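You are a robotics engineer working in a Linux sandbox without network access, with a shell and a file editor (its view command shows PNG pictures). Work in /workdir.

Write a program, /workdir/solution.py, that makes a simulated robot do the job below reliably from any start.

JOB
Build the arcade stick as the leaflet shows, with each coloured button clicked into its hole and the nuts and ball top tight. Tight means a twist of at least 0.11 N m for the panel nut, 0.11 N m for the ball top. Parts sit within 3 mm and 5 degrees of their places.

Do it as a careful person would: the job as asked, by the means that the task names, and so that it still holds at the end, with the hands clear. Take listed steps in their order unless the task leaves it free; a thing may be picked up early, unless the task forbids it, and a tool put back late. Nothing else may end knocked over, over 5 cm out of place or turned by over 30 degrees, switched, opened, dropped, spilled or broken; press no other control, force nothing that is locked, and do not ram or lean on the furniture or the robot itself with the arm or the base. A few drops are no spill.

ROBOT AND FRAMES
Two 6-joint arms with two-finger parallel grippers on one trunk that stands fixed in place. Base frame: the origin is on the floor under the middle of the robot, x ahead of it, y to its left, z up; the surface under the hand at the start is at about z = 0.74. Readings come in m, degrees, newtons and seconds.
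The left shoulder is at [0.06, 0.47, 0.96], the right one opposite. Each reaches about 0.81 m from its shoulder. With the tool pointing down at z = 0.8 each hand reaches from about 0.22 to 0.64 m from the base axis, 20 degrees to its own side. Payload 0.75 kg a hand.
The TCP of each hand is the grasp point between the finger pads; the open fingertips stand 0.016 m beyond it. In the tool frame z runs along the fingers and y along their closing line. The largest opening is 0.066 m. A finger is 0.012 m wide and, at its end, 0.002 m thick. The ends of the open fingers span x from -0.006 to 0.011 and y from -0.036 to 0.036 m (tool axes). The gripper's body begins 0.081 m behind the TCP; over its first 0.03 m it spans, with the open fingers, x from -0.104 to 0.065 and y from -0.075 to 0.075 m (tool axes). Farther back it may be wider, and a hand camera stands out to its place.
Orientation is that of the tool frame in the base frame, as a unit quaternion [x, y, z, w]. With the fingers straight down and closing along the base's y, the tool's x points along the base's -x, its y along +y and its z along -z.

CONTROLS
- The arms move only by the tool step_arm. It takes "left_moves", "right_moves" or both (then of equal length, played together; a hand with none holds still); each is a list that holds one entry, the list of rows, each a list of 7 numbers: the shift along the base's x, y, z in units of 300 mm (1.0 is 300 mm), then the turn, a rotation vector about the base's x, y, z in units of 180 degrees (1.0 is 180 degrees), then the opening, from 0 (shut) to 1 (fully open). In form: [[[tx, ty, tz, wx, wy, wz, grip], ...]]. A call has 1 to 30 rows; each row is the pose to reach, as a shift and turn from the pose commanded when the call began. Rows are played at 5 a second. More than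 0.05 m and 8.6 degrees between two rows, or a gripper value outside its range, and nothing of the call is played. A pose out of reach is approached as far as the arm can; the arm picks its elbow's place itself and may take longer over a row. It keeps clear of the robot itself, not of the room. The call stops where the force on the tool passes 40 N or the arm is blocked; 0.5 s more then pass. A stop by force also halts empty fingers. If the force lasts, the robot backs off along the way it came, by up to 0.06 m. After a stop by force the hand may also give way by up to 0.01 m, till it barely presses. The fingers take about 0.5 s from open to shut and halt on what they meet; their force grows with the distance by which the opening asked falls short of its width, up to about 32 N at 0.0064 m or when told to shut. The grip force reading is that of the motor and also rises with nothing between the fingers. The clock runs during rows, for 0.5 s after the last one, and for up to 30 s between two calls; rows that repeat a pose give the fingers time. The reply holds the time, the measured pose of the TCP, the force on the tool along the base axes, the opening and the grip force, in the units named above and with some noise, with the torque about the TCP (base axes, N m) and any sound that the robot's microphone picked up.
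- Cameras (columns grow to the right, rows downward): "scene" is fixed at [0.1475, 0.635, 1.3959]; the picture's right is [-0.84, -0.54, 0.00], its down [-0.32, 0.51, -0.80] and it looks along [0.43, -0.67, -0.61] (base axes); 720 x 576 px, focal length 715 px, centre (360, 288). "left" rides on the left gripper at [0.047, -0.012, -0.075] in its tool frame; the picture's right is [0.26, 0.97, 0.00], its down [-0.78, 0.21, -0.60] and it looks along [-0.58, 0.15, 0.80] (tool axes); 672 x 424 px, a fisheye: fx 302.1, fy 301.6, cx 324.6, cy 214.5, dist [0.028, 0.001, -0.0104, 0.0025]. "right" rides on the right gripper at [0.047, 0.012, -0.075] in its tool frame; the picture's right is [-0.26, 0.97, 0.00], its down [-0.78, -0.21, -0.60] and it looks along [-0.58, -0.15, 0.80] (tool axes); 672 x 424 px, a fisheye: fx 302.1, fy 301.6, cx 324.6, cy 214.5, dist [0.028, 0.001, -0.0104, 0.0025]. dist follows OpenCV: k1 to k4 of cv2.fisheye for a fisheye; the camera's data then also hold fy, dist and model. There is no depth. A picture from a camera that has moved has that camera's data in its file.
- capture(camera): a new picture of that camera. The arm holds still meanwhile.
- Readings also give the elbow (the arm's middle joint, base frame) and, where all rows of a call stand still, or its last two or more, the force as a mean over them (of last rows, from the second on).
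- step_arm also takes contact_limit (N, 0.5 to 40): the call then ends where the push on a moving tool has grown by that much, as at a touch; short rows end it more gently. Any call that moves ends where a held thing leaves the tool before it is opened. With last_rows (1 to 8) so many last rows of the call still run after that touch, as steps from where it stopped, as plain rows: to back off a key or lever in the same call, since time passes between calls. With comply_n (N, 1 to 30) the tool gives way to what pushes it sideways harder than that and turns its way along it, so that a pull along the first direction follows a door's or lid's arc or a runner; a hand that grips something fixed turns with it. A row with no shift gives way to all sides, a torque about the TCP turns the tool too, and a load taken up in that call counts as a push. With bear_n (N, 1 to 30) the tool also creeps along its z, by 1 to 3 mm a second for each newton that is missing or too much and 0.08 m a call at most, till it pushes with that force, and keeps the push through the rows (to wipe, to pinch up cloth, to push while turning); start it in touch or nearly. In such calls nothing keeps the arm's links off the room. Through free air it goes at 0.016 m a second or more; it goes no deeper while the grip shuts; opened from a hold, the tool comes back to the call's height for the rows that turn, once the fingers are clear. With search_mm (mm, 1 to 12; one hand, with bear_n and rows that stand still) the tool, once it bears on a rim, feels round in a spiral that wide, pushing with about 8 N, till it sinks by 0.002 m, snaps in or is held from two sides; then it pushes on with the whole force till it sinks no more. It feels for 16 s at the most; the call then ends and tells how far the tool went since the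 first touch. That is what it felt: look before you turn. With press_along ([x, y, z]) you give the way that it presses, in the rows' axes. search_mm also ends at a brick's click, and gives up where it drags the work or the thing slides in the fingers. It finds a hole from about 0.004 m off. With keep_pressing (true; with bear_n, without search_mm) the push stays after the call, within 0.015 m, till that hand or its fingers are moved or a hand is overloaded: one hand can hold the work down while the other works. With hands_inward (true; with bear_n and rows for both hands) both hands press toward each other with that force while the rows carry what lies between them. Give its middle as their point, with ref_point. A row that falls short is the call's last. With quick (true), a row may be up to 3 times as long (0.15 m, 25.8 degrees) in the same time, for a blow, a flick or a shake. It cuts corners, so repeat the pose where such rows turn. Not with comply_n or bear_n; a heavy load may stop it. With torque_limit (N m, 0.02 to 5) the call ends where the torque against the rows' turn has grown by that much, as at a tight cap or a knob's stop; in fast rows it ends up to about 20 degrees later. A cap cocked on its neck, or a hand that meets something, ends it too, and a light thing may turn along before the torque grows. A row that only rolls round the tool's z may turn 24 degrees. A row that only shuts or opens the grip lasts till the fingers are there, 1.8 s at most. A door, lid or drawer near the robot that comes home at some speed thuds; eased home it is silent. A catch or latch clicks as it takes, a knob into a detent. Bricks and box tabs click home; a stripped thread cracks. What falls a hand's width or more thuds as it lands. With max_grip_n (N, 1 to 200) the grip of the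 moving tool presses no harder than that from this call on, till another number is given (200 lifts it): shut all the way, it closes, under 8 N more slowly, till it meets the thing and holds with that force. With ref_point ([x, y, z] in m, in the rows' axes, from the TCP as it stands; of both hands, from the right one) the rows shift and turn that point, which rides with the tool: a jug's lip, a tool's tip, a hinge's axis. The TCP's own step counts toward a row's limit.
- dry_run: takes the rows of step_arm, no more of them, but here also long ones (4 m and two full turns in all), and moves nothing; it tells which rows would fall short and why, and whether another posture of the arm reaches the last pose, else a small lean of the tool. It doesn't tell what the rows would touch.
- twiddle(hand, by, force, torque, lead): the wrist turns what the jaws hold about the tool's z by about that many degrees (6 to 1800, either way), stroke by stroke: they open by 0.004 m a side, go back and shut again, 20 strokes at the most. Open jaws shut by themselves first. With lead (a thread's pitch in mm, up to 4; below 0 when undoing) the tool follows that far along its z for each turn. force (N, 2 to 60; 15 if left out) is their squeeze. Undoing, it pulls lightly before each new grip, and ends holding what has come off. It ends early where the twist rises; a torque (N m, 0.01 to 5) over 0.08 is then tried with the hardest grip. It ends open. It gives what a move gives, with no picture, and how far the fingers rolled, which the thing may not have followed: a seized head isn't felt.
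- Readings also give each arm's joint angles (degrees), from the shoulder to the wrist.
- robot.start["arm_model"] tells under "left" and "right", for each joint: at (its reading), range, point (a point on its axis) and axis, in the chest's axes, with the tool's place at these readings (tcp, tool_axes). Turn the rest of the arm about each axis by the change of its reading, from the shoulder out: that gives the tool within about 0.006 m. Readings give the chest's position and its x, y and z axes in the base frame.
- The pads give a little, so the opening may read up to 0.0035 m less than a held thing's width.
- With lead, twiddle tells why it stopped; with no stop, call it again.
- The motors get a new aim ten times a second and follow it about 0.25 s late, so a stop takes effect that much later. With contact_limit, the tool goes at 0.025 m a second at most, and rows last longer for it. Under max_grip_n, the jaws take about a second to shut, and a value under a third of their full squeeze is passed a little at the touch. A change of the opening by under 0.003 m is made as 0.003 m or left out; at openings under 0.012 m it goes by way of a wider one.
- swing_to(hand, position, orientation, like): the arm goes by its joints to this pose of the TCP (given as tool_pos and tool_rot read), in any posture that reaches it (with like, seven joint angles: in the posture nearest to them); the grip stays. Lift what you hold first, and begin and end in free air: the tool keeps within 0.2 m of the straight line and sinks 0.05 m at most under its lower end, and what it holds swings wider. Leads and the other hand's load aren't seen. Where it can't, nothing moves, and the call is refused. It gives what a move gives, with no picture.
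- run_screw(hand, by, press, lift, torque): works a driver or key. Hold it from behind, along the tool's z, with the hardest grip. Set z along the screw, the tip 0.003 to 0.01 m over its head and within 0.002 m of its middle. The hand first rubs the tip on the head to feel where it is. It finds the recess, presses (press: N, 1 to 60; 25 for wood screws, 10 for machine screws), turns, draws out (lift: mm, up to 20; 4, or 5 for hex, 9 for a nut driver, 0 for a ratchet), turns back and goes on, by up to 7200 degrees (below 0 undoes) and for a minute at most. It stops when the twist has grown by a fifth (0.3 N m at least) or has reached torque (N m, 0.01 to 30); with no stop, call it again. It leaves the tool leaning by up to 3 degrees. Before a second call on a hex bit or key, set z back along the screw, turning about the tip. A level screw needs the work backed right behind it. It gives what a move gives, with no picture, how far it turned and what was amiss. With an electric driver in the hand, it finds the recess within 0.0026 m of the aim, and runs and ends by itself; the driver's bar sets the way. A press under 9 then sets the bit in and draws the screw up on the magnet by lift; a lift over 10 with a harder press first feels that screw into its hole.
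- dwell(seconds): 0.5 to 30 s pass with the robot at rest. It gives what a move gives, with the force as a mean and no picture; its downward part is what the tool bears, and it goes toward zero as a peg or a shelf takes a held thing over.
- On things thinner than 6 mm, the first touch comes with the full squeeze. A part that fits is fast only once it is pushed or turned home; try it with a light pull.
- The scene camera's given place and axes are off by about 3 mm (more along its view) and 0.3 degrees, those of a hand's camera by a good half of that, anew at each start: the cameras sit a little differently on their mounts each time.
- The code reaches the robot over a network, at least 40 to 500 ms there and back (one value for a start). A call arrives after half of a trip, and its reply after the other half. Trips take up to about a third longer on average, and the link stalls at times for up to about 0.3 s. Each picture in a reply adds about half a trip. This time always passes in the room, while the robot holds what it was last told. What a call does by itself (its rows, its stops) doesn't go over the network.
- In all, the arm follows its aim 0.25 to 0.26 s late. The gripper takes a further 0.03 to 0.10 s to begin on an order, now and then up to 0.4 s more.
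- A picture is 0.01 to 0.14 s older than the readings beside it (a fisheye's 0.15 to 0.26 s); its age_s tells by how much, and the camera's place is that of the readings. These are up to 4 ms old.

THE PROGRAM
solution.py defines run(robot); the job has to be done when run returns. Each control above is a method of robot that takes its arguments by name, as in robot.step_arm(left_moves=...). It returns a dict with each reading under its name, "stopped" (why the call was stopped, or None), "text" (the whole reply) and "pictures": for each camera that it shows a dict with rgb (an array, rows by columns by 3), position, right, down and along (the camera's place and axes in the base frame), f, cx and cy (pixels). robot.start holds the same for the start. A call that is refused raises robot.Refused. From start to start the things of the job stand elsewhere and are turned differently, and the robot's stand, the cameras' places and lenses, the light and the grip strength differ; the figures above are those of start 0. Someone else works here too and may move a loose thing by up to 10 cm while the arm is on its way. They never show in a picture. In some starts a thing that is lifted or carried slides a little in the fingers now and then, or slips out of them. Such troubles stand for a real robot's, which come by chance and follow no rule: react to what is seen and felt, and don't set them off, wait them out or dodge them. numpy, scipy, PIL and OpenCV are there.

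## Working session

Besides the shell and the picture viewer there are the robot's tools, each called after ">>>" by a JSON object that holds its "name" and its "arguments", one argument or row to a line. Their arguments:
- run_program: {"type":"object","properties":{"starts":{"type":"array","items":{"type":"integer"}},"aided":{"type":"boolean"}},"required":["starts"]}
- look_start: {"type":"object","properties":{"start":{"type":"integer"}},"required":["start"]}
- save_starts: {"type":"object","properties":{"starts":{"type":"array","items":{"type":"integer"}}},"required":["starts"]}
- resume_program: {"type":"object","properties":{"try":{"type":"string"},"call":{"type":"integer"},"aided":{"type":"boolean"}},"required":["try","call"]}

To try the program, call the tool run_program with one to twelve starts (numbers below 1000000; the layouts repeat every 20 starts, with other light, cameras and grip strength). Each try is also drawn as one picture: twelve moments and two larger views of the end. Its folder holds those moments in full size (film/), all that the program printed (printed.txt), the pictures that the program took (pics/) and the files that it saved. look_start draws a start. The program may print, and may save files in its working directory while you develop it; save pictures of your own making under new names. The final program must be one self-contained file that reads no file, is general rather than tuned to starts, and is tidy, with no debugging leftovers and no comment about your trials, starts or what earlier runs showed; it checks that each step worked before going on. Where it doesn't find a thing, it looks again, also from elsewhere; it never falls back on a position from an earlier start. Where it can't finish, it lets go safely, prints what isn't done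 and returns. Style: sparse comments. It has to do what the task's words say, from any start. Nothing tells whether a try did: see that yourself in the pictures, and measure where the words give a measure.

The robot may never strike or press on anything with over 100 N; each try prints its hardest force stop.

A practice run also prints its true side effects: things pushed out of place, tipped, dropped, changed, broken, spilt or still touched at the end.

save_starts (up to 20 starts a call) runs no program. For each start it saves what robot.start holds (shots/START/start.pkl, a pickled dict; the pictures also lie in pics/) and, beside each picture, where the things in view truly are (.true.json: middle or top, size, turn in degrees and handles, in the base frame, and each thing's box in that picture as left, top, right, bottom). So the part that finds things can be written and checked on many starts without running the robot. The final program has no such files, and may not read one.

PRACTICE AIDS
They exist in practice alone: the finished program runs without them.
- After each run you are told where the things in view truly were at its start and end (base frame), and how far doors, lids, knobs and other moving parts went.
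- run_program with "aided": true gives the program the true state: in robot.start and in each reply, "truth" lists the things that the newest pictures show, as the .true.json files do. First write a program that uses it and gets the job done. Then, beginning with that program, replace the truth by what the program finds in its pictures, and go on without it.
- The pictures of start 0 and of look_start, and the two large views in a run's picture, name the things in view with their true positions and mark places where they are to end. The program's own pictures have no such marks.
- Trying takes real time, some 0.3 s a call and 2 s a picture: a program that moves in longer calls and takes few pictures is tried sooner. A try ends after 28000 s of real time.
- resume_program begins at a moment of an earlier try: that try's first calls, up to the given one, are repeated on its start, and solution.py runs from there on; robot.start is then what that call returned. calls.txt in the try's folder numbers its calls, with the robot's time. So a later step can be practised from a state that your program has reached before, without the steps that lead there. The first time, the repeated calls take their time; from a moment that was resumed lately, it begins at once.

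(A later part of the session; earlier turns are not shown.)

```bash
cd /workdir/dev; cat src/g_job.py src/h_run.py
```

```text
SQUEEZE = {'joystick': 32, 'board': 25, 'panel': 32, 'nut': 20, 'button': 15, 'sleeve': 12, 'washer': 6, 'ball': 15}
CENTRE = [(0, 0, 0)]
# In mm: the heights above home at which a part is let go and at which it is lined up, its play, and the points that count.
SEATS = {'joystick': (0, 18.5, 0.45, [(x, y, 0) for x in (-22, 22) for y in (-22, 22)]), 'board': (0, 11, 0.7, [(0, 38, 0), (0, -38, 0)]),
         'panel': (0, 18, 0.8, [(y, x, 0) for x, y in STUDS]), 'nut': (5.7, 11, 0.45, CENTRE), 'button': (6.5, 20, 0.5, [(0, 0, 7)]),
         'sleeve': (18, 47, 0.5, CENTRE), 'washer': (20, 46, 0.5, CENTRE), 'ball': (4.8, 12, 0.4, CENTRE)}
SCREWED = ('nut', 'ball')
FASTENED = SCREWED + ('button',)
SPINS = {'joystick': (0, 180), 'board': (0,), 'panel': (0,)}


class Slot:
    """A part's place in the finished stick."""

    def __init__(self, name, at, yaw=0):
        self.name, self.kind = name, name.split()[-1]
        self.nominal = frame(np.array(at) * MM, rot(EZ * yaw * DEG))
        self.part, self.done, self.tries = None, False, 0


def steps():
    """The leaflet's steps; within a step the order is free."""
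    return [[Slot('joystick', (*POCKET, 758))], [Slot('board', (*np.mean(POSTS, 0), 764))], [Slot('panel', (0, 0, 800), -90)],
            [Slot('nut', (x, y, 803)) for x, y in STUDS],
            [Slot(f'{colour} button', (v, -u, 780)) for (u, v), colour in zip(HOLES, COLOURS)],
            [Slot('sleeve', (*POCKET, 802))], [Slot('washer', (*POCKET, 803))], [Slot('ball', (*POCKET, 837.5))]]


class Job(Cell):
    def __init__(self, robot):
        super().__init__(robot)
        self.steps = steps()

    def goal(self, slot):
        """The slot's pose; what goes on the shaft follows the shaft as it was seen."""
        pose = self.case.pose @ slot.nominal
        if slot.kind in ('sleeve', 'washer', 'ball'):
            pose[:2, 3] = apply(self.steps[0][0].part.pose, 0.086 * EZ)[:2]
        return pose

    @property
    def slots(self):
        return sum(self.steps, [])

    def loose(self, slot):
        """The parts that would do for the slot and have no place yet."""
        return [p for p in self.parts if p.name == slot.name and all(p is not s.part for s in self.slots)]

    def forget(self, part):
        super().forget(part)
        for slot in self.slots:
            slot.part = None if slot.part is part else slot.part

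    def check_grasp(self, arm, free=True):
        """Measures how the part sits in the fingers, and returns the view. A bigger slip has to explain it clearly better."""
        part, view, best = arm.held, self.look(arm, free), None
        R = np.kron(np.eye(2), arm.pose[:3, :3])
        if arm.width < 3 * MM:
            raise Trouble(f'the {part.name} left the fingers')
        for slip in (((1.5, 0.5, 1.5), (1, 2.5, 1.5)), ((4, 0.5, 4), (2, 10, 2)), ((2, 1, 2), 9)):
            fit = align([view], [part], R @ spread(*slip) @ R.T, self.obstacles(part), apply(arm.pose, PAD))
            if fit and (not best or fit.merit > 1.15 * best.merit + 2):
                best = fit
        note('refit', part, [view], best)
        if not best or best.share < 0.27:
            raise Trouble(f'the {part.name} is not in the fingers as expected')
        part.pose = moved(part.pose, best.d, best.pivot)
        arm.grasp = inv(arm.pose) @ part.pose
        return view

    def comes_along(self, arm):
        """Pulls lightly on the held part; tells whether the hand rises and the part is seen to rise with it."""
        start, before = arm.pose, arm.held.at[2]
        for height in (5 * MM, 8 * MM):
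            arm.move(shifted(start, height * EZ), 0.02, free=False)
            note('pull', (arm.at - start[:3, 3]) * 1e3, arm.force)
            if arm.at[2] - start[2, 3] > 3.5 * MM:
                self.check_grasp(arm, False)
                return arm.held.at[2] - before > 2 * MM
        arm.move(start, 0.02, free=False)
        return False

    def review(self, part):
        """Finds a part afresh from close by."""
        views, known = self.inspect(part.middle, 0.14 + 0.6 * part.size), self.obstacles(part)
        fits = polish(part, views, known, spread(3, 3)), recognise([part.kind], part.middle, views, known, True)
        self.forget(part)
        self.accept(max(filter(None, fits), key=lambda p: p.merit, default=None), 0.42, True)

    def pick(self, part, arm, grip):
        """Takes the part, unless it first has to be looked at again; tells whether it did."""
        tilted = part.tilt > 0.5 * DEG
        if tilted and not part.checked:
            return self.review(part)
        T = part.pose @ grip.pose
        hover = max(apply(part.pose, part.shape.skin)[:, 2].max() - apply(T, PAD)[2], 0) + 0.022
        self.travel(arm, shifted(T, hover * EZ), grip.open)
        view, cov = self.look(arm), spread((3, 3, 0.6), 2 if tilted else (0.3, 0.3, 2))
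        hidden = len(seen_edges(view, [part], self.obstacles(part))[0]) < 25
        if not (self.refit(part, [view], cov, 0.33 if part.checked else 0.47) or hidden and part.checked):
            arm.shunned += [arm.inverse(T)] * part.checked
            return self.review(part)
        T = part.pose @ grip.pose
        arm.settle(shifted(T, (hover - 0.012) * EZ), MM, [PAD], 3)
        short = arm.sink(T[2, 3], step=6 * MM)
        note('at pick', arm, T, short)
        arm.held, arm.grip, arm.grasp = part, grip, inv(arm.pose) @ part.pose
        if short < 4 * MM:
            with contextlib.suppress(Trouble):
                arm.jaws(0, SQUEEZE[part.kind], 6)
            note('shut', arm, grip)
        if short >= 4 * MM or arm.adrift or not -5.5 * MM < arm.width - grip.width < 3 * MM:
            arm.shunned.append(arm.inverse(T))
            self.release(arm)
            self.review(part)
            raise Trouble(f'the fingers missed the {part.name}')
        if self.case.distance(part.at[None])[0] < 0.04 and part.at[2] > 0.772 and part.size < 0.05 and not self.comes_along(arm):
            self.release(arm)
            raise Trouble(f'the {part.name} sits fast')
        arm.move(arm.within_reach(shifted(arm.pose, 0.025 * EZ)), 0.04)
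        self.check_grasp(arm)
        return True

    def release(self, arm):
        arm.held = None
        arm.jaws(max(arm.width + 6 * MM, arm.grip.loose), rows=4)
        arm.move(arm.within_reach(shifted(arm.pose, 0.035 * EZ)), 0.05, free=False)

    def spun(self, arm, goal):
        """The goal, turned about its axis as suits the hand that holds the part."""
        goals = [goal @ frame(R=rot(EZ * spin * DEG)) for spin in SPINS.get(arm.held.kind, range(0, 360, 5))]
        for lift in (0, 2 * MM, 4 * MM):
            k = easiest(arm, [shifted(g @ inv(arm.grasp), lift * EZ) for g in goals], arm.grip.loose, self.obstacles(arm.held))[1]
            if k is not None:
                return goals[k]
        raise Trouble(f'the {arm.held.name} cannot be set down the way it is held')

    def spots(self, part, turns, *avoid):
        """Poses, with these turns, in which the part would rest on a free piece of the mat."""
        others, floor = [t for t in (*self.obstacles(part), *avoid) if t is not self.bench], [self.bench]
        places = [self.place(x, y, 757) for x in (-170, -145, -120) for y in range(-300, 61, 20)]
        room = [min(t.distance(np.array([p]))[0] for t in others if t is not self.room) - 0.5 * part.size for p in places]
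        room = [min(r, self.room.distance(np.array([p + 0.008 * EZ]))[0] * 3) for p, r in zip(places, room)]
        worth = [min(r, 0.035) - 0.03 * norm(p - self.place(-130, -20, 757)) for p, r in zip(places, room)]
        chosen = []
        for k in np.argsort(worth)[::-1]:
            if room[k] > 5 * MM and len(chosen) < 3 and all(norm(places[k] - p) > 0.07 for p in chosen):
                chosen.append(places[k])
        if part.kind == 'panel':
            yield frame(self.place(*NESTS['panel']), self.bench.pose[:3, :3])
        for place, R in itertools.product(chosen, turns):
            yield resting(part.put(frame(place - R @ sum(part.shape.bounds) / 2, R)), floor).pose

    def set_down(self, arm, pose):
        part, pose = arm.held, self.spun(arm, pose)
        self.travel(arm, shifted(pose @ inv(arm.grasp), 0.02 * EZ))
        self.check_grasp(arm)
        arm.settle(shifted(pose @ inv(arm.grasp), 5 * MM * EZ), 2 * MM, [PAD], 2)
        arm.sink((pose @ inv(arm.grasp))[2, 3] - MM, 2 * MM, 2 * MM)
        self.release(arm)
        upright = part.tilt < 15 * DEG
        part.pose = pose
        if not (upright and self.refit(part, [self.look(arm)], spread((3, 3, 0.3), (0.3, 0.3, 3)), 0.4)):
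            self.review(part)

    def restage(self, part, goal):
        """Moves the part to where it is easier to take: upright if that can be done, else onto its side. False if neither can."""
        things = self.obstacles(part)
        spins = range(0, 360, 30) if part.kind in SPINS else (0,)
        upright = [rot(EZ * a * DEG) @ goal[:3, :3] for a in spins]
        tip = rot(unit(np.cross(EZ, part.axis) + 1e-6 * EX) * (np.clip(part.tilt, 85 * DEG, 100 * DEG) - part.tilt))
        lying = [rot(EZ * a * DEG) @ tip @ part.pose[:3, :3] for a in range(0, 360, 45) if part.tilt > 45 * DEG]
        for turns in (upright, lying):
            options = []
            for pose in self.spots(part, turns):
                first = plan(self.arms, part, pose, things)
                after = goal if turns is upright else next(self.spots(part, upright))
                second = first and plan(self.arms, part.put(pose), after, things, turns is upright and part.kind in SCREWED)
                if first and (second or turns is upright and part.tilt > 20 * DEG):
                    options.append((first[0] + (second[0] if second else 10), first, pose))
            if options:
                _, (_, arm, grip), pose = min(options, key=lambda o: o[0])
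                note('stage', part, arm, grip, pose)
                if self.pick(part, arm, grip):
                    self.set_down(arm, pose)
                return True
        return False

    def make_room(self, part):
        """Sets aside a small part that stands close to this one; False if there is none to move."""
        others = [p for p in self.parts if p.kind in SMALL and p is not part and all(p is not s.part for s in self.slots)]
        for other in sorted(others, key=lambda p: part.distance(p.middle[None])[0]):
            for pose in self.spots(other, [np.eye(3)], part) if part.distance(other.middle[None])[0] < 0.042 else ():
                choice = part.distance(pose[None, :3, 3])[0] > 0.05 and plan(self.arms, other, pose, self.obstacles(other))
                if choice:
                    note('stage', other, *choice[1:], pose)
                    if self.pick(other, *choice[1:]):
                        self.set_down(choice[1], pose)
                    return True
        return False

    def draw_case(self, arm, far):
        """Slides a far case nearer, by 38 mm at most in all: wide parts are held safely only with little lean."""
        left = 0.038 - norm(self.case.at - self.bench.at)
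        if left < 0.02 or norm((arm.shoulder - self.case.at)[:2]) < far:
            return
        shift = left * unit(arm.shoulder * (1, 0.55, 0) - self.case.at)
        there = self.case.put(shifted(self.case.pose, shift))
        for _ in range(5):
            if not self.make_room(there):
                break
        if any(there.distance(apply(p.pose, p.shape.skin)).min() < 3 * MM for p in self.parts if not p.fitted):
            return
        holds = [Grip((-76, -50 * arm.side, 789), tool_turn(arm.side * np.pi / 2, lean * DEG, roll), 3.8, opening=18)
                 for lean in range(0, 46, 5) for roll in (0, np.pi)]
        k = easiest(arm, [self.case.pose @ hold.pose for hold in holds], holds[0].open, self.obstacles())[1]
        if k is None:
            return
        T, arm.grip = self.case.pose @ holds[k].pose, holds[k]
        self.travel(arm, shifted(T, 0.035 * EZ), arm.grip.open)
        self.look(arm)
        arm.settle(shifted(T, 0.02 * EZ), MM, [PAD], 3)
        if arm.sink(T[2, 3], step=7 * MM) < 4 * MM:
            arm.jaws(0, 25, 6)
            start = arm.at
            arm.move(shifted(arm.pose, shift), 0.02, free=False)
            note('drawn', shift * 1e3, (arm.at - start) * 1e3, arm.force)
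            self.shift_stick(np.r_[arm.at - start, 0, 0, 0], start)
            arm.move(arm.pose, free=False)
        self.release(arm)
        self.overview()

    def rehearse(self, arm, T):
        """The panel will hide the case, so the empty hand first learns its errors there; and what it will cover must still sit right."""
        self.travel(arm, T, 0.045)
        view = self.look(arm)
        for slot in self.slots[:2] * (self.slots[2].tries > 1):
            if not (self.sits(slot, [view], 2.5 * MM) or self.examine(slot, 2.5 * MM)):
                slot.done = False
                self.forget(slot.part)
                raise Trouble(f'the {slot.name} has come out of its place')

    def fetch(self, slot, goal):
        """Takes a part for the slot, in a grip that suits its goal; returns the arm."""
        for _ in range(9):
            if self.lacks(slot.name):
                self.search(slot.name, self.lost_at)
            loose = sorted(self.loose(slot), key=lambda p: (p.tilt > 20 * DEG, norm(p.at - goal[:3, 3])))
            if not loose:
                raise Trouble(f'no {slot.name} is in sight')
            choices = ((p, plan(self.arms, p, goal, self.obstacles(p), p.kind in SCREWED)) for p in loose if p.tilt < 20 * DEG)
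            part, (cost, arm, grip) = next(((p, choice) for p, choice in choices if choice), (None, [None] * 3))
            if part:
                note('plan', part, cost, arm, grip)
                if part.kind == 'panel' and norm(part.at - goal[:3, 3]) > 0.15:
                    self.rehearse(arm, shifted(goal @ grip.pose, 0.02 * EZ))
                if self.pick(part, arm, grip):
                    return arm
            elif not any(self.restage(p, goal) for p in loose) and not any(self.make_room(p) for p in loose):
                self.review(loose[0])
                break
        raise Trouble(f'the {slot.name} cannot be brought to its place')

    def seat(self, arm, slot):
        """Lowers the held part into its close fit, a little aside each time that it catches; returns its goal as it is turned."""
        part = arm.held
        lift, hover, within, points = (np.array(x) * MM for x in SEATS[part.kind])
        for last in (part.kind == 'panel', True):
            goal = shifted(self.spun(arm, shifted(self.goal(slot), lift * EZ)), -lift * EZ)
            if part.kind in SCREWED:
                goal = self.turnable(arm, goal, lift)[0]
            self.travel(arm, shifted(goal @ inv(arm.grasp), (0.066 if part.kind == 'panel' else hover + 0.012) * EZ))
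            if self.check_grasp(arm).sure or last:
                break
            self.overview()
        if part.kind == 'panel':
            arm.settle(shifted(goal @ inv(arm.grasp), 0.06 * EZ), 2 * MM, apply(arm.grasp, points))
            arm.sink(arm.at[2] - 0.036, 8 * MM, 0.012)
        for k in range(9):
            aim = shifted(goal, 0.4 * MM * np.sqrt(max(k - 1, 0)) * level(2.4 * k))
            for again in range(3):
                arm.settle(shifted(aim @ inv(arm.grasp), hover * EZ), within, apply(arm.grasp, points), 8)
                if not again:
                    self.check_grasp(arm)
                off = norm((apply(part.pose, points) - apply(aim, points))[:, :2], axis=1).max()
                note('seat', k, 'off %.2f' % (off * 1e3), mmdeg(gap(part.pose, goal)))
                if off < 1.4 * within:
                    break
            z = arm.at[2] - part.at[2] + goal[2, 3] + lift
            if part.kind in SCREWED:
                arm.sink(z - 2 * MM, 2 * MM, 2.5 * MM)
                if self.start_thread(arm, goal):
                    return goal
            elif arm.sink(z - MM, step=3 * MM) < min(0.4 * (hover - lift), 8 * MM):
                return goal
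            note('blocked', mmdeg(gap(part.pose, goal)))
        raise Trouble(f'the {part.name} does not go into its place')

    def turnable(self, arm, goal, lift):
        """The poses, 5 degrees apart, through which the held part can be turned clockwise around its goal."""
        def free(k):
            T = shifted(goal @ frame(R=rot(EZ * k * 5 * DEG)) @ inv(arm.grasp), lift * EZ)
            return strain(arm, T) < np.inf and arm.room(T) > 3 * DEG and clearance(arm, [T], arm.grip.loose, self.obstacles(arm.held)) > 0
        before, after = (len(list(itertools.takewhile(free, range(s, 7 * s, s)))) for s in (1, -1))
        return [goal @ frame(R=rot(EZ * k * 5 * DEG)) for k in range(before, -after - 1, -1)]

    def start_thread(self, arm, goal):
        """Turns the part, which rests on its thread, a first bit; tells whether it then bears a light pull."""
        lift = arm.held.at[2] - goal[2, 3]
        note('rests', mmdeg(gap(arm.held.pose, goal)))
        poses = [shifted(g, lift * EZ) @ inv(arm.grasp) for g in self.turnable(arm, goal, lift)]
        poses = poses[int(np.argmin([norm(gap(T, arm.pose)[3:]) for T in poses])):]
        arm.follow([arm.joints(T) for T in poses], free=False)
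        note('turned', len(poses), mmdeg(gap(arm.pose, poses[-1])), arm.force)
        if not self.comes_along(arm):
            return True
        arm.follow(arm.line(shifted(arm.pose, 0.008 * EZ), 0.05) + [arm.joints(shifted(T, 0.012 * EZ)) for T in poses[::-1]])
        return False

    def screw(self, part, goal):
        """Turns the part down stroke by stroke till the twist has risen and the pads slip on it."""
        arm, run = sweep(self.arms, part.put(goal), self.obstacles(part))
        width, stroke = run[0].open, (len(run) - 1) / 72
        note('sweep', arm.name, len(run), angle(run[0].pose[:3, 2], -EZ) / DEG)
        height = np.clip(part.at[2] - goal[2, 3], 0, SEATS[part.kind][0] * MM)
        self.travel(arm, shifted(frame(goal[:3, 3]) @ run[-1].pose, 0.03 * EZ), width)
        self.look(arm)
        arm.move(shifted(frame(goal[:3, 3]) @ run[-1].pose, (height + 3 * MM) * EZ), 0.04)
        twists, trim, tight, returns = [], np.zeros(3), 0, 0
        while tight * stroke < 0.7 and len(twists) * stroke < 8:
            poses = [frame(goal[:3, 3] + max(0, height - 0.9 * MM * stroke * len(twists)) * EZ) @ grip.pose for grip in run]
            path = [arm.joints(shifted(T, trim)) for T in poses]
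            arm.follow(path[::-1][1:], width, rest=False, free=False, wait=True)
            miss, returns = poses[0][:3, 3] - arm.at, returns + 1
            trim = np.clip(trim + miss * (0.8 if returns < 3 else 0.4), -8 * MM, 8 * MM)
            if returns < 3 and norm(miss) > 2.5 * MM:
                arm.follow(path[1:], rest=False, free=False)
                continue
            arm.follow(path[1:], 0, rest=False, free=False, wait=True, max_grip_n=SQUEEZE[part.kind])
            if arm.width < 0.7 * run[0].width:
                break
            twists.append(arm.torque[2] + 0.15 * gap(arm.pose, poses[-1])[5] / DEG)
            tight = (tight + 1) * (twists[-1] > np.median(twists[:int(4 / stroke)]) + 0.13)
            note('stroke', '%.2f' % (len(twists) * stroke), miss * 1e3, mmdeg(gap(arm.pose, poses[-1])), arm.force, '%.2f' % twists[-1], tight)
        arm.jaws(width, rows=1)
        arm.move(arm.within_reach(shifted(arm.pose, 0.035 * EZ)), 0.05, free=False)
        part.pose = goal

    def press(self, part):
        """Pushes a button home with shut fingers; tells whether it clicked."""
        poses = [shifted(part.pose, 0.011 * EZ) @ grip.pose for group in grips('button') for grip in group[::3]]
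        choices = [(*easiest(arm, poses, 0, self.obstacles(part)), arm) for arm in self.arms]
        _, k, arm = min(choices, key=lambda c: c[0] + 0.5 * (norm(c[2].at - part.at) > 0.15))
        if k is None:
            raise Trouble(f'no hand can press the {part.name}')
        self.travel(arm, shifted(poses[k], 0.012 * EZ), 0)
        arm.settle(shifted(poses[k], 2 * MM * EZ), 1.5 * MM, [PAD], 3)
        arm.heard, before = '', arm.force[2]
        for _ in range(20):
            arm.send([arm.nudged(np.r_[-3 * MM * s * EZ, 0, 0, 0]) for s in (0.5, 1, 1)])
            note('press', (arm.at - poses[k][:3, 3]) * 1e3, arm.force, arm.heard)
            if 'snap' in arm.heard or arm.force[2] - before > 25:
                break
        arm.move(shifted(poses[k], 0.015 * EZ), 0.05, free=False)
        return 'snap' in arm.heard

    def find_shaft(self):
        joystick = self.steps[0][0].part
        views = self.inspect(apply(joystick.pose, 0.07 * EZ), 0.14)
        if not self.refit(joystick, views, spread((1.5, 1.5, 0.3), (0.5, 0.5, 0)), 0.2):
            raise Trouble('the shaft is not seen')
        note('shaft', joystick)

    def sits(self, slot, views, high):
        """Whether the pictures show the slot's part in its place, or at most so high above it."""
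        part = slot.part
        if not self.refit(part, views, spread((1.5, 1.5, 3), 1.5)):
            return False
        off = gap(part.pose, self.goal(slot))
        twist = wrap(off[5], np.pi if part.kind == 'joystick' else 2 * np.pi) * (part.kind in SPINS)
        note('sits', mmdeg(off))
        return norm(off[:2]) < 2.5 * MM and off[2] < high and part.tilt < 6 * DEG and abs(twist) < 3 * DEG

    def examine(self, slot, high):
        return self.sits(slot, self.inspect(slot.part.middle, 0.13 + 0.5 * slot.part.size), high)

    def insert(self, slot):
        """Fetches the slot's part and lets it go in its place."""
        if slot.kind in ('sleeve', 'ball'):
            self.find_shaft()
        if slot.kind in ('board', 'panel'):
            self.draw_case(self.left, 0.705 if slot.kind == 'board' else 0.67)
        lift = SEATS[slot.kind][0] * MM
        arm = self.fetch(slot, shifted(self.goal(slot), lift * EZ))
        goal = self.seat(arm, slot)
        slot.part = arm.held
        self.release(arm)
        slot.part.pose = shifted(goal, lift * EZ * (slot.kind in FASTENED))
        return self.sits(slot, [self.look(arm)], (0.012 if slot.kind in FASTENED else 2.5 * MM))

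    def fill(self, slot):
        """Puts the slot's part in, unless it is there already, and fastens it."""
        goal, high = self.goal(slot), 0.009 if slot.kind in FASTENED else 2.5 * MM
        slot.tries += 1
        if slot.tries % 3 == 0 and slot.kind in FASTENED:
            slot.part = None
        elif not slot.part:
            slot.part = next((p for p in self.loose(slot) if norm((p.at - goal[:3, 3]) * (1, 1, 0.25)) < 3 * MM), None)
        if (slot.part or not self.insert(slot)) and not self.examine(slot, high):
            self.forget(slot.part)
            raise Trouble(f'the {slot.name} does not sit right')
        if slot.kind in SCREWED:
            self.screw(slot.part, self.goal(slot))
        clicked = slot.kind == 'button' and self.press(slot.part)
        if slot.kind in FASTENED and not clicked and not self.examine(slot, 2.4 * MM):
            raise Trouble(f'the {slot.name} is not home')
        if slot.kind != 'joystick':
            slot.part.pose = self.goal(slot)
        slot.part.fitted = slot.done = True
        for arm in self.arms:
            arm.creep += {'panel': 1, 'nut': 1, 'button': 0.3}.get(slot.kind, 0)

    def free_hand(self, arm):
        """Sets down what the hand still holds, if need be where it is, and forgets what it has lost."""
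        part = arm.held
        turns = [rot(EZ * heading(part.pose[:3, 0]))] * int(part.tilt < 20 * DEG) + [rot(EZ * a * DEG) @ part.pose[:3, :3] for a in (0, 60, -60)]
        for pose in self.spots(part, turns):
            if arm.held and arm.width > 3 * MM:
                with contextlib.suppress(Trouble):
                    self.set_down(arm, pose)
        if arm.held:
            with contextlib.suppress(Trouble):
                arm.sink(TABLE if arm.width > 3 * MM else np.inf, step=8 * MM)
            self.forget(part)
            self.release(arm)

    def recover(self):
        for arm in self.arms:
            with contextlib.suppress(Trouble):
                if arm.held:
                    self.free_hand(arm)
        with contextlib.suppress(Trouble):
            self.overview()

    def next_slot(self):
        """An open slot of the first open step; one that keeps failing waits for the others, and is given up in the end."""
        step = next((step for step in self.steps if not all(slot.done for slot in step)), [])
        return min((slot for slot in step if not slot.done and slot.tries < 8), key=lambda slot: slot.tries // 4, default=None)

    def build(self):
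        for slot in iter(self.next_slot, None):
            note('SLOT', self, slot)
            try:
                self.fill(slot)
            except Trouble as trouble:
                note('TROUBLE', trouble)
                print(trouble)
                self.recover()


def run(robot):
    job = Job(robot)
    try:
        job.prepare()
        job.search()
        job.build()
    except (Trouble, robot.Refused) as trouble:
        print(trouble)
    for arm in job.arms:
        with contextlib.suppress(Trouble):
            job.park([arm])
    left = [slot.name for slot in job.slots if not slot.done]
    print('Not done: ' + ', '.join(left) if left else 'The arcade stick is built.')
```

```bash
cd /workdir/dev; cat harness.py common.py s3.py; cat rl.py; cat f.sh; cat dry.py
```

```text
import pickle as _pickle, sys as _sys, time as _time
LOG = []
_out = open('out.txt', 'w')
np.set_printoptions(precision=2, suppress=True, linewidth=220)
def say(*a):
    print(len(Spy.calls), *a, file=_out); _out.flush()
def keep(tag, **kw):
    kw = {k: (dict(rgb=v.rgb, pose=v.pose.copy(), focal=v.focal, centre=v.centre, dist=v.dist, free=np.packbits(v.free), tool=getattr(v, 'tool', None), width=getattr(v, 'width', None)) if isinstance(v, View) else copy.deepcopy(v)) for k, v in kw.items()}
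    _pickle.dump((tag, len(Spy.calls), kw), _log); _log.flush()
_log = open('log.pkl', 'wb')
def mmdeg(d): return np.r_[d[:3] * 1e3, d[3:] / DEG]
class Spy:
    calls = []
    def __init__(s, robot): s.robot = robot; s.start = robot.start; s.Refused = robot.Refused; s.truth = robot.start.get('truth'); s.clock = 0
    def __getattr__(s, name):
        def call(**kw):
            r = getattr(s.robot, name)(**kw); Spy.calls.append(name)
            if r.get('truth'): s.truth = r['truth']
            s.clock = r.get('clock', s.clock)
            extra = [l for l in r['text'].split('\n') if (l.split(':')[0] not in r or 'heard' in l) and 'joints allow' not in l]
            if name != 'capture' and (extra or r['stopped']): say('   >>', name, r['stopped'], extra)
            keep('call', name=name, kw=kw, reply={k: v for k, v in r.items() if k != 'pictures'})
            return r
        return call

CELL = []
def K(p): return apply(inv(CELL[0].bench.pose), p) * 1e3
def tell(p): return f'{p.name} {K(p.middle).round(1)} t{p.tilt / DEG:.0f} s{getattr(p, "share", 0):.2f}'
def state(c):
    arms = [{k: v for k, v in vars(a).items() if k not in ('robot', 'held', 'reply', 'grip')} for a in c.arms]
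    parts = [{k: v for k, v in vars(p).items() if k != 'shape'} for p in c.parts]
    slots = [(c.parts.index(s.part) if s.part else None, s.done, s.tries) for s in c.slots]
    return len(Spy.calls), c.bench.pose, c.case.pose, arms, parts, slots, {k: v for k, v in vars(c).items() if k in ('lost_at', 'scene')}
def restore(robot):
    import base64, zlib
    n, kit, case, arms, parts, slots, lost = _pickle.loads(zlib.decompress(base64.b64decode(CK)))
    Spy.calls += [0] * n; c = object.__new__(Job); c.robot = robot; CELL.append(c); vars(c).update(lost); c.steps = steps()
    c.body = Thing('body', body_shape(), frame((0, 0, .96))); c.case, c.bench, c.room, c.tray = (Thing(k, s, kit) for k, s in (('case', case_shape()), ('bench', bench_shape()), ('room', room_shape()), ('tray', tray_shape()))); c.case.pose = case
    c.parts = []
    for p in parts: t = Thing(p['kind'], SHAPES[p['kind']], None); vars(t).update(p); c.parts.append(t)
    for s, (k, s.done, s.tries) in zip(c.slots, slots): s.part = None if k is None else c.parts[k]
    c.arms = c.left, c.right = object.__new__(Arm), object.__new__(Arm); r = robot.dwell(seconds=0.5)
    for a, s in zip(c.arms, arms): vars(a).update(s); a.robot = robot; a.held = a.grip = None; a.read(r)
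    return c
T0 = _time.time()
def note(*a):
    try: note_(*a)
    except Exception as e: say('HARNESS', a[0], repr(e))
def note_(tag, *a):
    if tag == 'look':
        arm, v, f = a
        say('look', arm.name, K(arm.at), *(('innov', mmdeg(-f.d), 'n %d sh %.2f' % (f.count, f.share), 'sd', np.sqrt(np.diag(f.cov))[:3] * 1e3) if f else ()), '' if v.sure else 'BAD')
        w = copy.copy(v)
        if v.sure: w.pose = inv(moved(np.eye(4), f.d, f.pivot)) @ v.pose
        c = CELL[0]
        keep('look', view=w, hand=arm.name, q=arm.q, sure=v.sure, kit=c.bench.pose, case=c.case.pose, parts=[(p.kind, p.pose, p.colour, p.fitted) for p in c.parts])
    elif tag == 'scene': say('scene', *((mmdeg(a[1].d), a[1].share) if a[1] else ())); keep('scene', view=a[0])
    elif tag == 'refit':
        p, vs, f = a
        say('  refit', p.kind, *((mmdeg(f.d), 'n %d sh %.2f' % (f.count, f.share), 'sd', mmdeg(np.sqrt(np.diag(f.cov))), '->', K(moved(p.pose, f.d, f.pivot)[:3, 3])) if f else ('none',)))
        if f: keep('refit', kind=p.kind, before=p.pose, pose=moved(p.pose, f.d, f.pivot))
    elif tag == 'at pick': say('  at pick err', mmdeg(gap(a[0].pose, a[1])), a[2])
    elif tag == 'shut': say('  shut width %.1f of %.1f' % (a[0].width * 1e3, a[1].width * 1e3), a[0].reply[a[0].name + '_grasp_force'])
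    elif tag == 'sink': say('sink', K(a[0] / 1e3), *a[1:])
    elif tag == 'blob': say('blob', K(a[0]).round(), a[1], ' '.join(f"{p.kind[:3]}:{p.share:.2f}/{p.merit:.0f}/t{p.tilt / DEG:.0f}" for p in a[2] if p))
    elif tag in ('found', 'gone'): say(tag, tell(a[0]))
    elif tag == 'shaft': say(tag, K(apply(a[0].pose, .086 * EZ)), a[0].axis)
    elif tag == 'plan': say('PLAN', tell(a[0]), a[2].name, 'cost %.2f lean %.0f' % (a[1], angle(a[3].pose[:3, 2], -EZ) / DEG))
    elif tag == 'stage': say('STAGE', tell(a[0]), a[1].name, 'lean %.0f' % (angle(a[2].pose[:3, 2], -EZ) / DEG), '->', tell(a[0].put(a[3])))
    elif tag == 'SLOT':
        say('SLOT', a[1].name, a[1].nominal[:2, 3] * 1e3, 'clock', a[0].robot.clock, 'real %.0f cpu %.0f mem %.0f' % (_time.time() - T0, _time.process_time(), __import__('resource').getrusage(0).ru_maxrss / 1e3))
        say('truth', [(x['name'][:9], x['centre'], x['yaw'], x['tilt']) for x in a[0].robot.truth or () if x['name'] == 'top panel' or x['centre'][2] > .79])
        _pickle.dump(state(a[0]), open(f'ck_{len(Spy.calls)}.pkl', 'wb'))
    else: say(tag, *a)

def run(robot):
    try: run_(robot)
    except Exception:
        import traceback; say('CRASH', traceback.format_exc()); print('crash')

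def run_(robot):
    robot = Spy(robot)
    if 'CK' in globals(): c = restore(robot)
    else:
        c = Job(robot); CELL.append(c); keep('truth', truth=robot.truth)
        c.prepare(); c.search()
    c.build(); c.park(c.arms)
    say('END', [s.name for st in c.steps for s in st if not s.done], 'clock', robot.clock, 'real %.0f cpu %.0f' % (_time.time() - T0, _time.process_time()))
from lib import *
import pickle,glob
from show import tile,gam,save
np.set_printoptions(precision=2,suppress=True,linewidth=220)
def rdir(run,st='*'): return sorted(glob.glob(f'/workdir/runs/{run:03d}_start{st}'))[0]
def log(run,st='*'):
    with open(rdir(run,st)+'/log.pkl','rb') as f:
        while True:
            try: yield pickle.load(f)
            except (EOFError,pickle.UnpicklingError): return
def mkview(d):
    v=View(dict(rgb=d['rgb'],f=d['focal'][0],fy=d['focal'][1],cx=d['centre'][0],cy=d['centre'][1],dist=d['dist'],model='fisheye' if d['dist'] is not None else None),d['pose'])
    v.free=np.unpackbits(d['free'])[:v.free.size].reshape(v.free.shape).astype(bool); v.tool=d['tool']; v.width=d['width']; return v
def entries(run,st='*',tag=None): return [(t,n,kw) for t,n,kw in log(run,st) if t!='call' and (tag is None or t==tag)]
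def mmdeg(d): return np.r_[d[:3]*1e3,d[3:]/DEG]
def zoom(v,X,half,px=320,g=.6,things=(),others=(),up=EZ):
    X=np.array(X,float); d=unit(X-v.eye); ex=unit(np.cross(d,up)); ey=np.cross(d,ex); s=2*half/px; o=X-ex*half-ey*half
    G=o+np.arange(px)[None,:,None]*ex*s+np.arange(px)[:,None,None]*ey*s
    a=gam(cv2.remap(v.rgb,v.project(G).astype(np.float32),None,cv2.INTER_CUBIC),g)
    if things:
        P=seen_edges(v,things,others)[0]; r=P-v.eye; Q=v.eye+r*(((X-v.eye)@d)/(r@d))[:,None]-o
        for u in np.c_[Q@ex,Q@ey]/s:
            if np.abs(u).max()<3000: cv2.circle(a,tuple(np.round(u*16).astype(int)),18,(255,0,255),-1,cv2.LINE_AA,4)
    return a
def overlay(v,things=(),others=(),scale=1,g=.7,mask=False):
    a=cv2.resize(gam(v.rgb,g),None,fx=scale,fy=scale,interpolation=cv2.INTER_CUBIC)
    if mask:
        m=cv2.resize(v.free.astype(np.uint8),a.shape[1::-1]); a[cv2.morphologyEx(m,cv2.MORPH_GRADIENT,np.ones((2,2),np.uint8))>0]=(0,255,0)
    if things:
        for u in v.project(seen_edges(v,things,others)[0]): cv2.circle(a,tuple(np.round(((u+.5)*scale-.5)*16).astype(int)),14,(255,0,255),-1,cv2.LINE_AA,4)
    return a
def label(a,s): cv2.putText(a,str(s),(3,14),0,0.5,(255,0,255),1); return a
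class Fake:
    def __init__(s,st): s.start=pickle.load(open(f'/workdir/shots/{st%20}/start.pkl','rb'))
#!/bin/bash
# f.sh run start from to [pattern to drop]
awk -v a=${3:-0} -v b=${4:-99999} '$1>=a && $1<=b' /workdir/runs/$(printf %03d $1)_start$2/out.txt | grep -vE "${5:-blob|found}" | sed -E 's/ sd \[[^]]*\]//; s/ +/ /g; s/\[ /[/g; s/ \]/]/g' | cut -c1-${W:-170}
# planning only: parts are moved by fiat
from rl import *
import sys,time,lib
def load(path,st):
    n,kit,case,arms,parts,slots,lost=pickle.load(open(path,'rb')); c=Dry(Fake(st))
    c.bench.pose=c.room.pose=c.tray.pose=kit; c.case.pose=case
    for a,s in zip(c.arms,arms): vars(a).update(s); a.shunned=[]
    for p in parts: t=Thing(p['kind'],SHAPES[p['kind']],None); vars(t).update(p); c.parts.append(t)
    for s,(k,done,*_) in zip(c.slots,slots): s.part,s.done=None if k is None else c.parts[k],done
    return c
class Dry(Job):
    def K(s,p): return (apply(inv(s.bench.pose),p)*1e3).round().astype(int)
    def pick(s,part,arm,grip):
        arm.held,arm.grip,arm.grasp,arm.width=part,grip,inv(grip.pose),grip.width; T=part.pose@grip.pose
        s.out.append(f"{part.name[:3]}{s.K(part.middle)[:2]}t{part.tilt/DEG:.0f} {arm.name[0]}{angle(T[:3,2],-EZ)/DEG:.0f}"+(f' w{grip.width*1e3:.1f} c{grip.cost:.2f}' if part.kind=='panel' else '')); return True
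    def set_down(s,arm,pose):
        p=arm.held; p.pose=s.spun(arm,pose); arm.held=None
        if p.tilt>45*DEG and p.kind=='button': p.pose=resting(p.put(frame(p.at,rot(EZ*heading(p.axis))@rot(EY*82*DEG))),[s.bench]).pose
    def search(s,*a): pass
    def travel(s,*a): pass
    def look(s,*a): pass
    def overview(s,*a): pass
    def review(s,*a): pass
    def rehearse(s,*a): pass
    def release(s,*a): pass
    def recover(s): print(s.out)
    def fill(s,slot):
        slot.tries+=4; s.out=[]; t=time.time()
        if slot.kind in ('panel','board'):
            a=s.left; far=.705 if slot.kind=='board' else .67
            if norm((a.shoulder-s.case.at)[:2])>far and norm(s.case.at-s.bench.at)<.018:
                a.grip=None; a.settle=a.jaws=a.move=lambda *x,**k:0; a.sink=lambda *x,**k:1; s.draw_case(a,far)
                if a.grip: s.out.append('drawn lean %.0f'%(angle(a.grip.pose[:3,2],-EZ)/DEG)); s.shift_stick(np.r_[.038*unit(a.shoulder*(1,.55,0)-s.case.at),0,0,0],s.case.at)
                else: s.out.append('NOT DRAWN')
        lift=SEATS[slot.kind][0]*MM; goal=s.goal(slot)
        arm=s.fetch(slot,shifted(goal,lift*EZ)); g=shifted(s.spun(arm,shifted(goal,lift*EZ)),-lift*EZ); p=slot.part=arm.held
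        if slot.kind in SCREWED: s.out.append(f"turn{len(s.turnable(arm,g,lift))}")
        p.pose=g; arm.held=None
        if slot.kind in SCREWED: a,run=sweep(s.arms,p,s.obstacles(p)); s.out.append(f"sweep {a.name[0]}{angle(run[0].pose[:3,2],-EZ)/DEG:.0f}x{len(run)*5-5}")
        p.fitted=slot.done=True; print('  ',' > '.join(s.out),'%.0fs'%(time.time()-t) if time.time()-t>4 else '',end=';',flush=True)
if __name__=='__main__':
    for run,st in eval(sys.argv[1]):
        c=load(sorted(glob.glob(rdir(run,st)+'/ck_*.pkl'),key=lambda f:int(f.split('_')[-1][:-4]))[0],st); print('\n==',st)
        if st==4:
            for col,at,R in (('yellow',(-19,-366,755),rot(EZ*250*DEG)@rot(EY*82*DEG)),('white',(13,-366,755),np.eye(3))):
                c.parts.append(Thing('button',SHAPES['button'],frame(c.place(*at)-R@(0,0,.015),R),col))
        if (run,st)==(37,0): c.parts[-1].pose=frame(c.place(62,-233,750))
        c.build()
```

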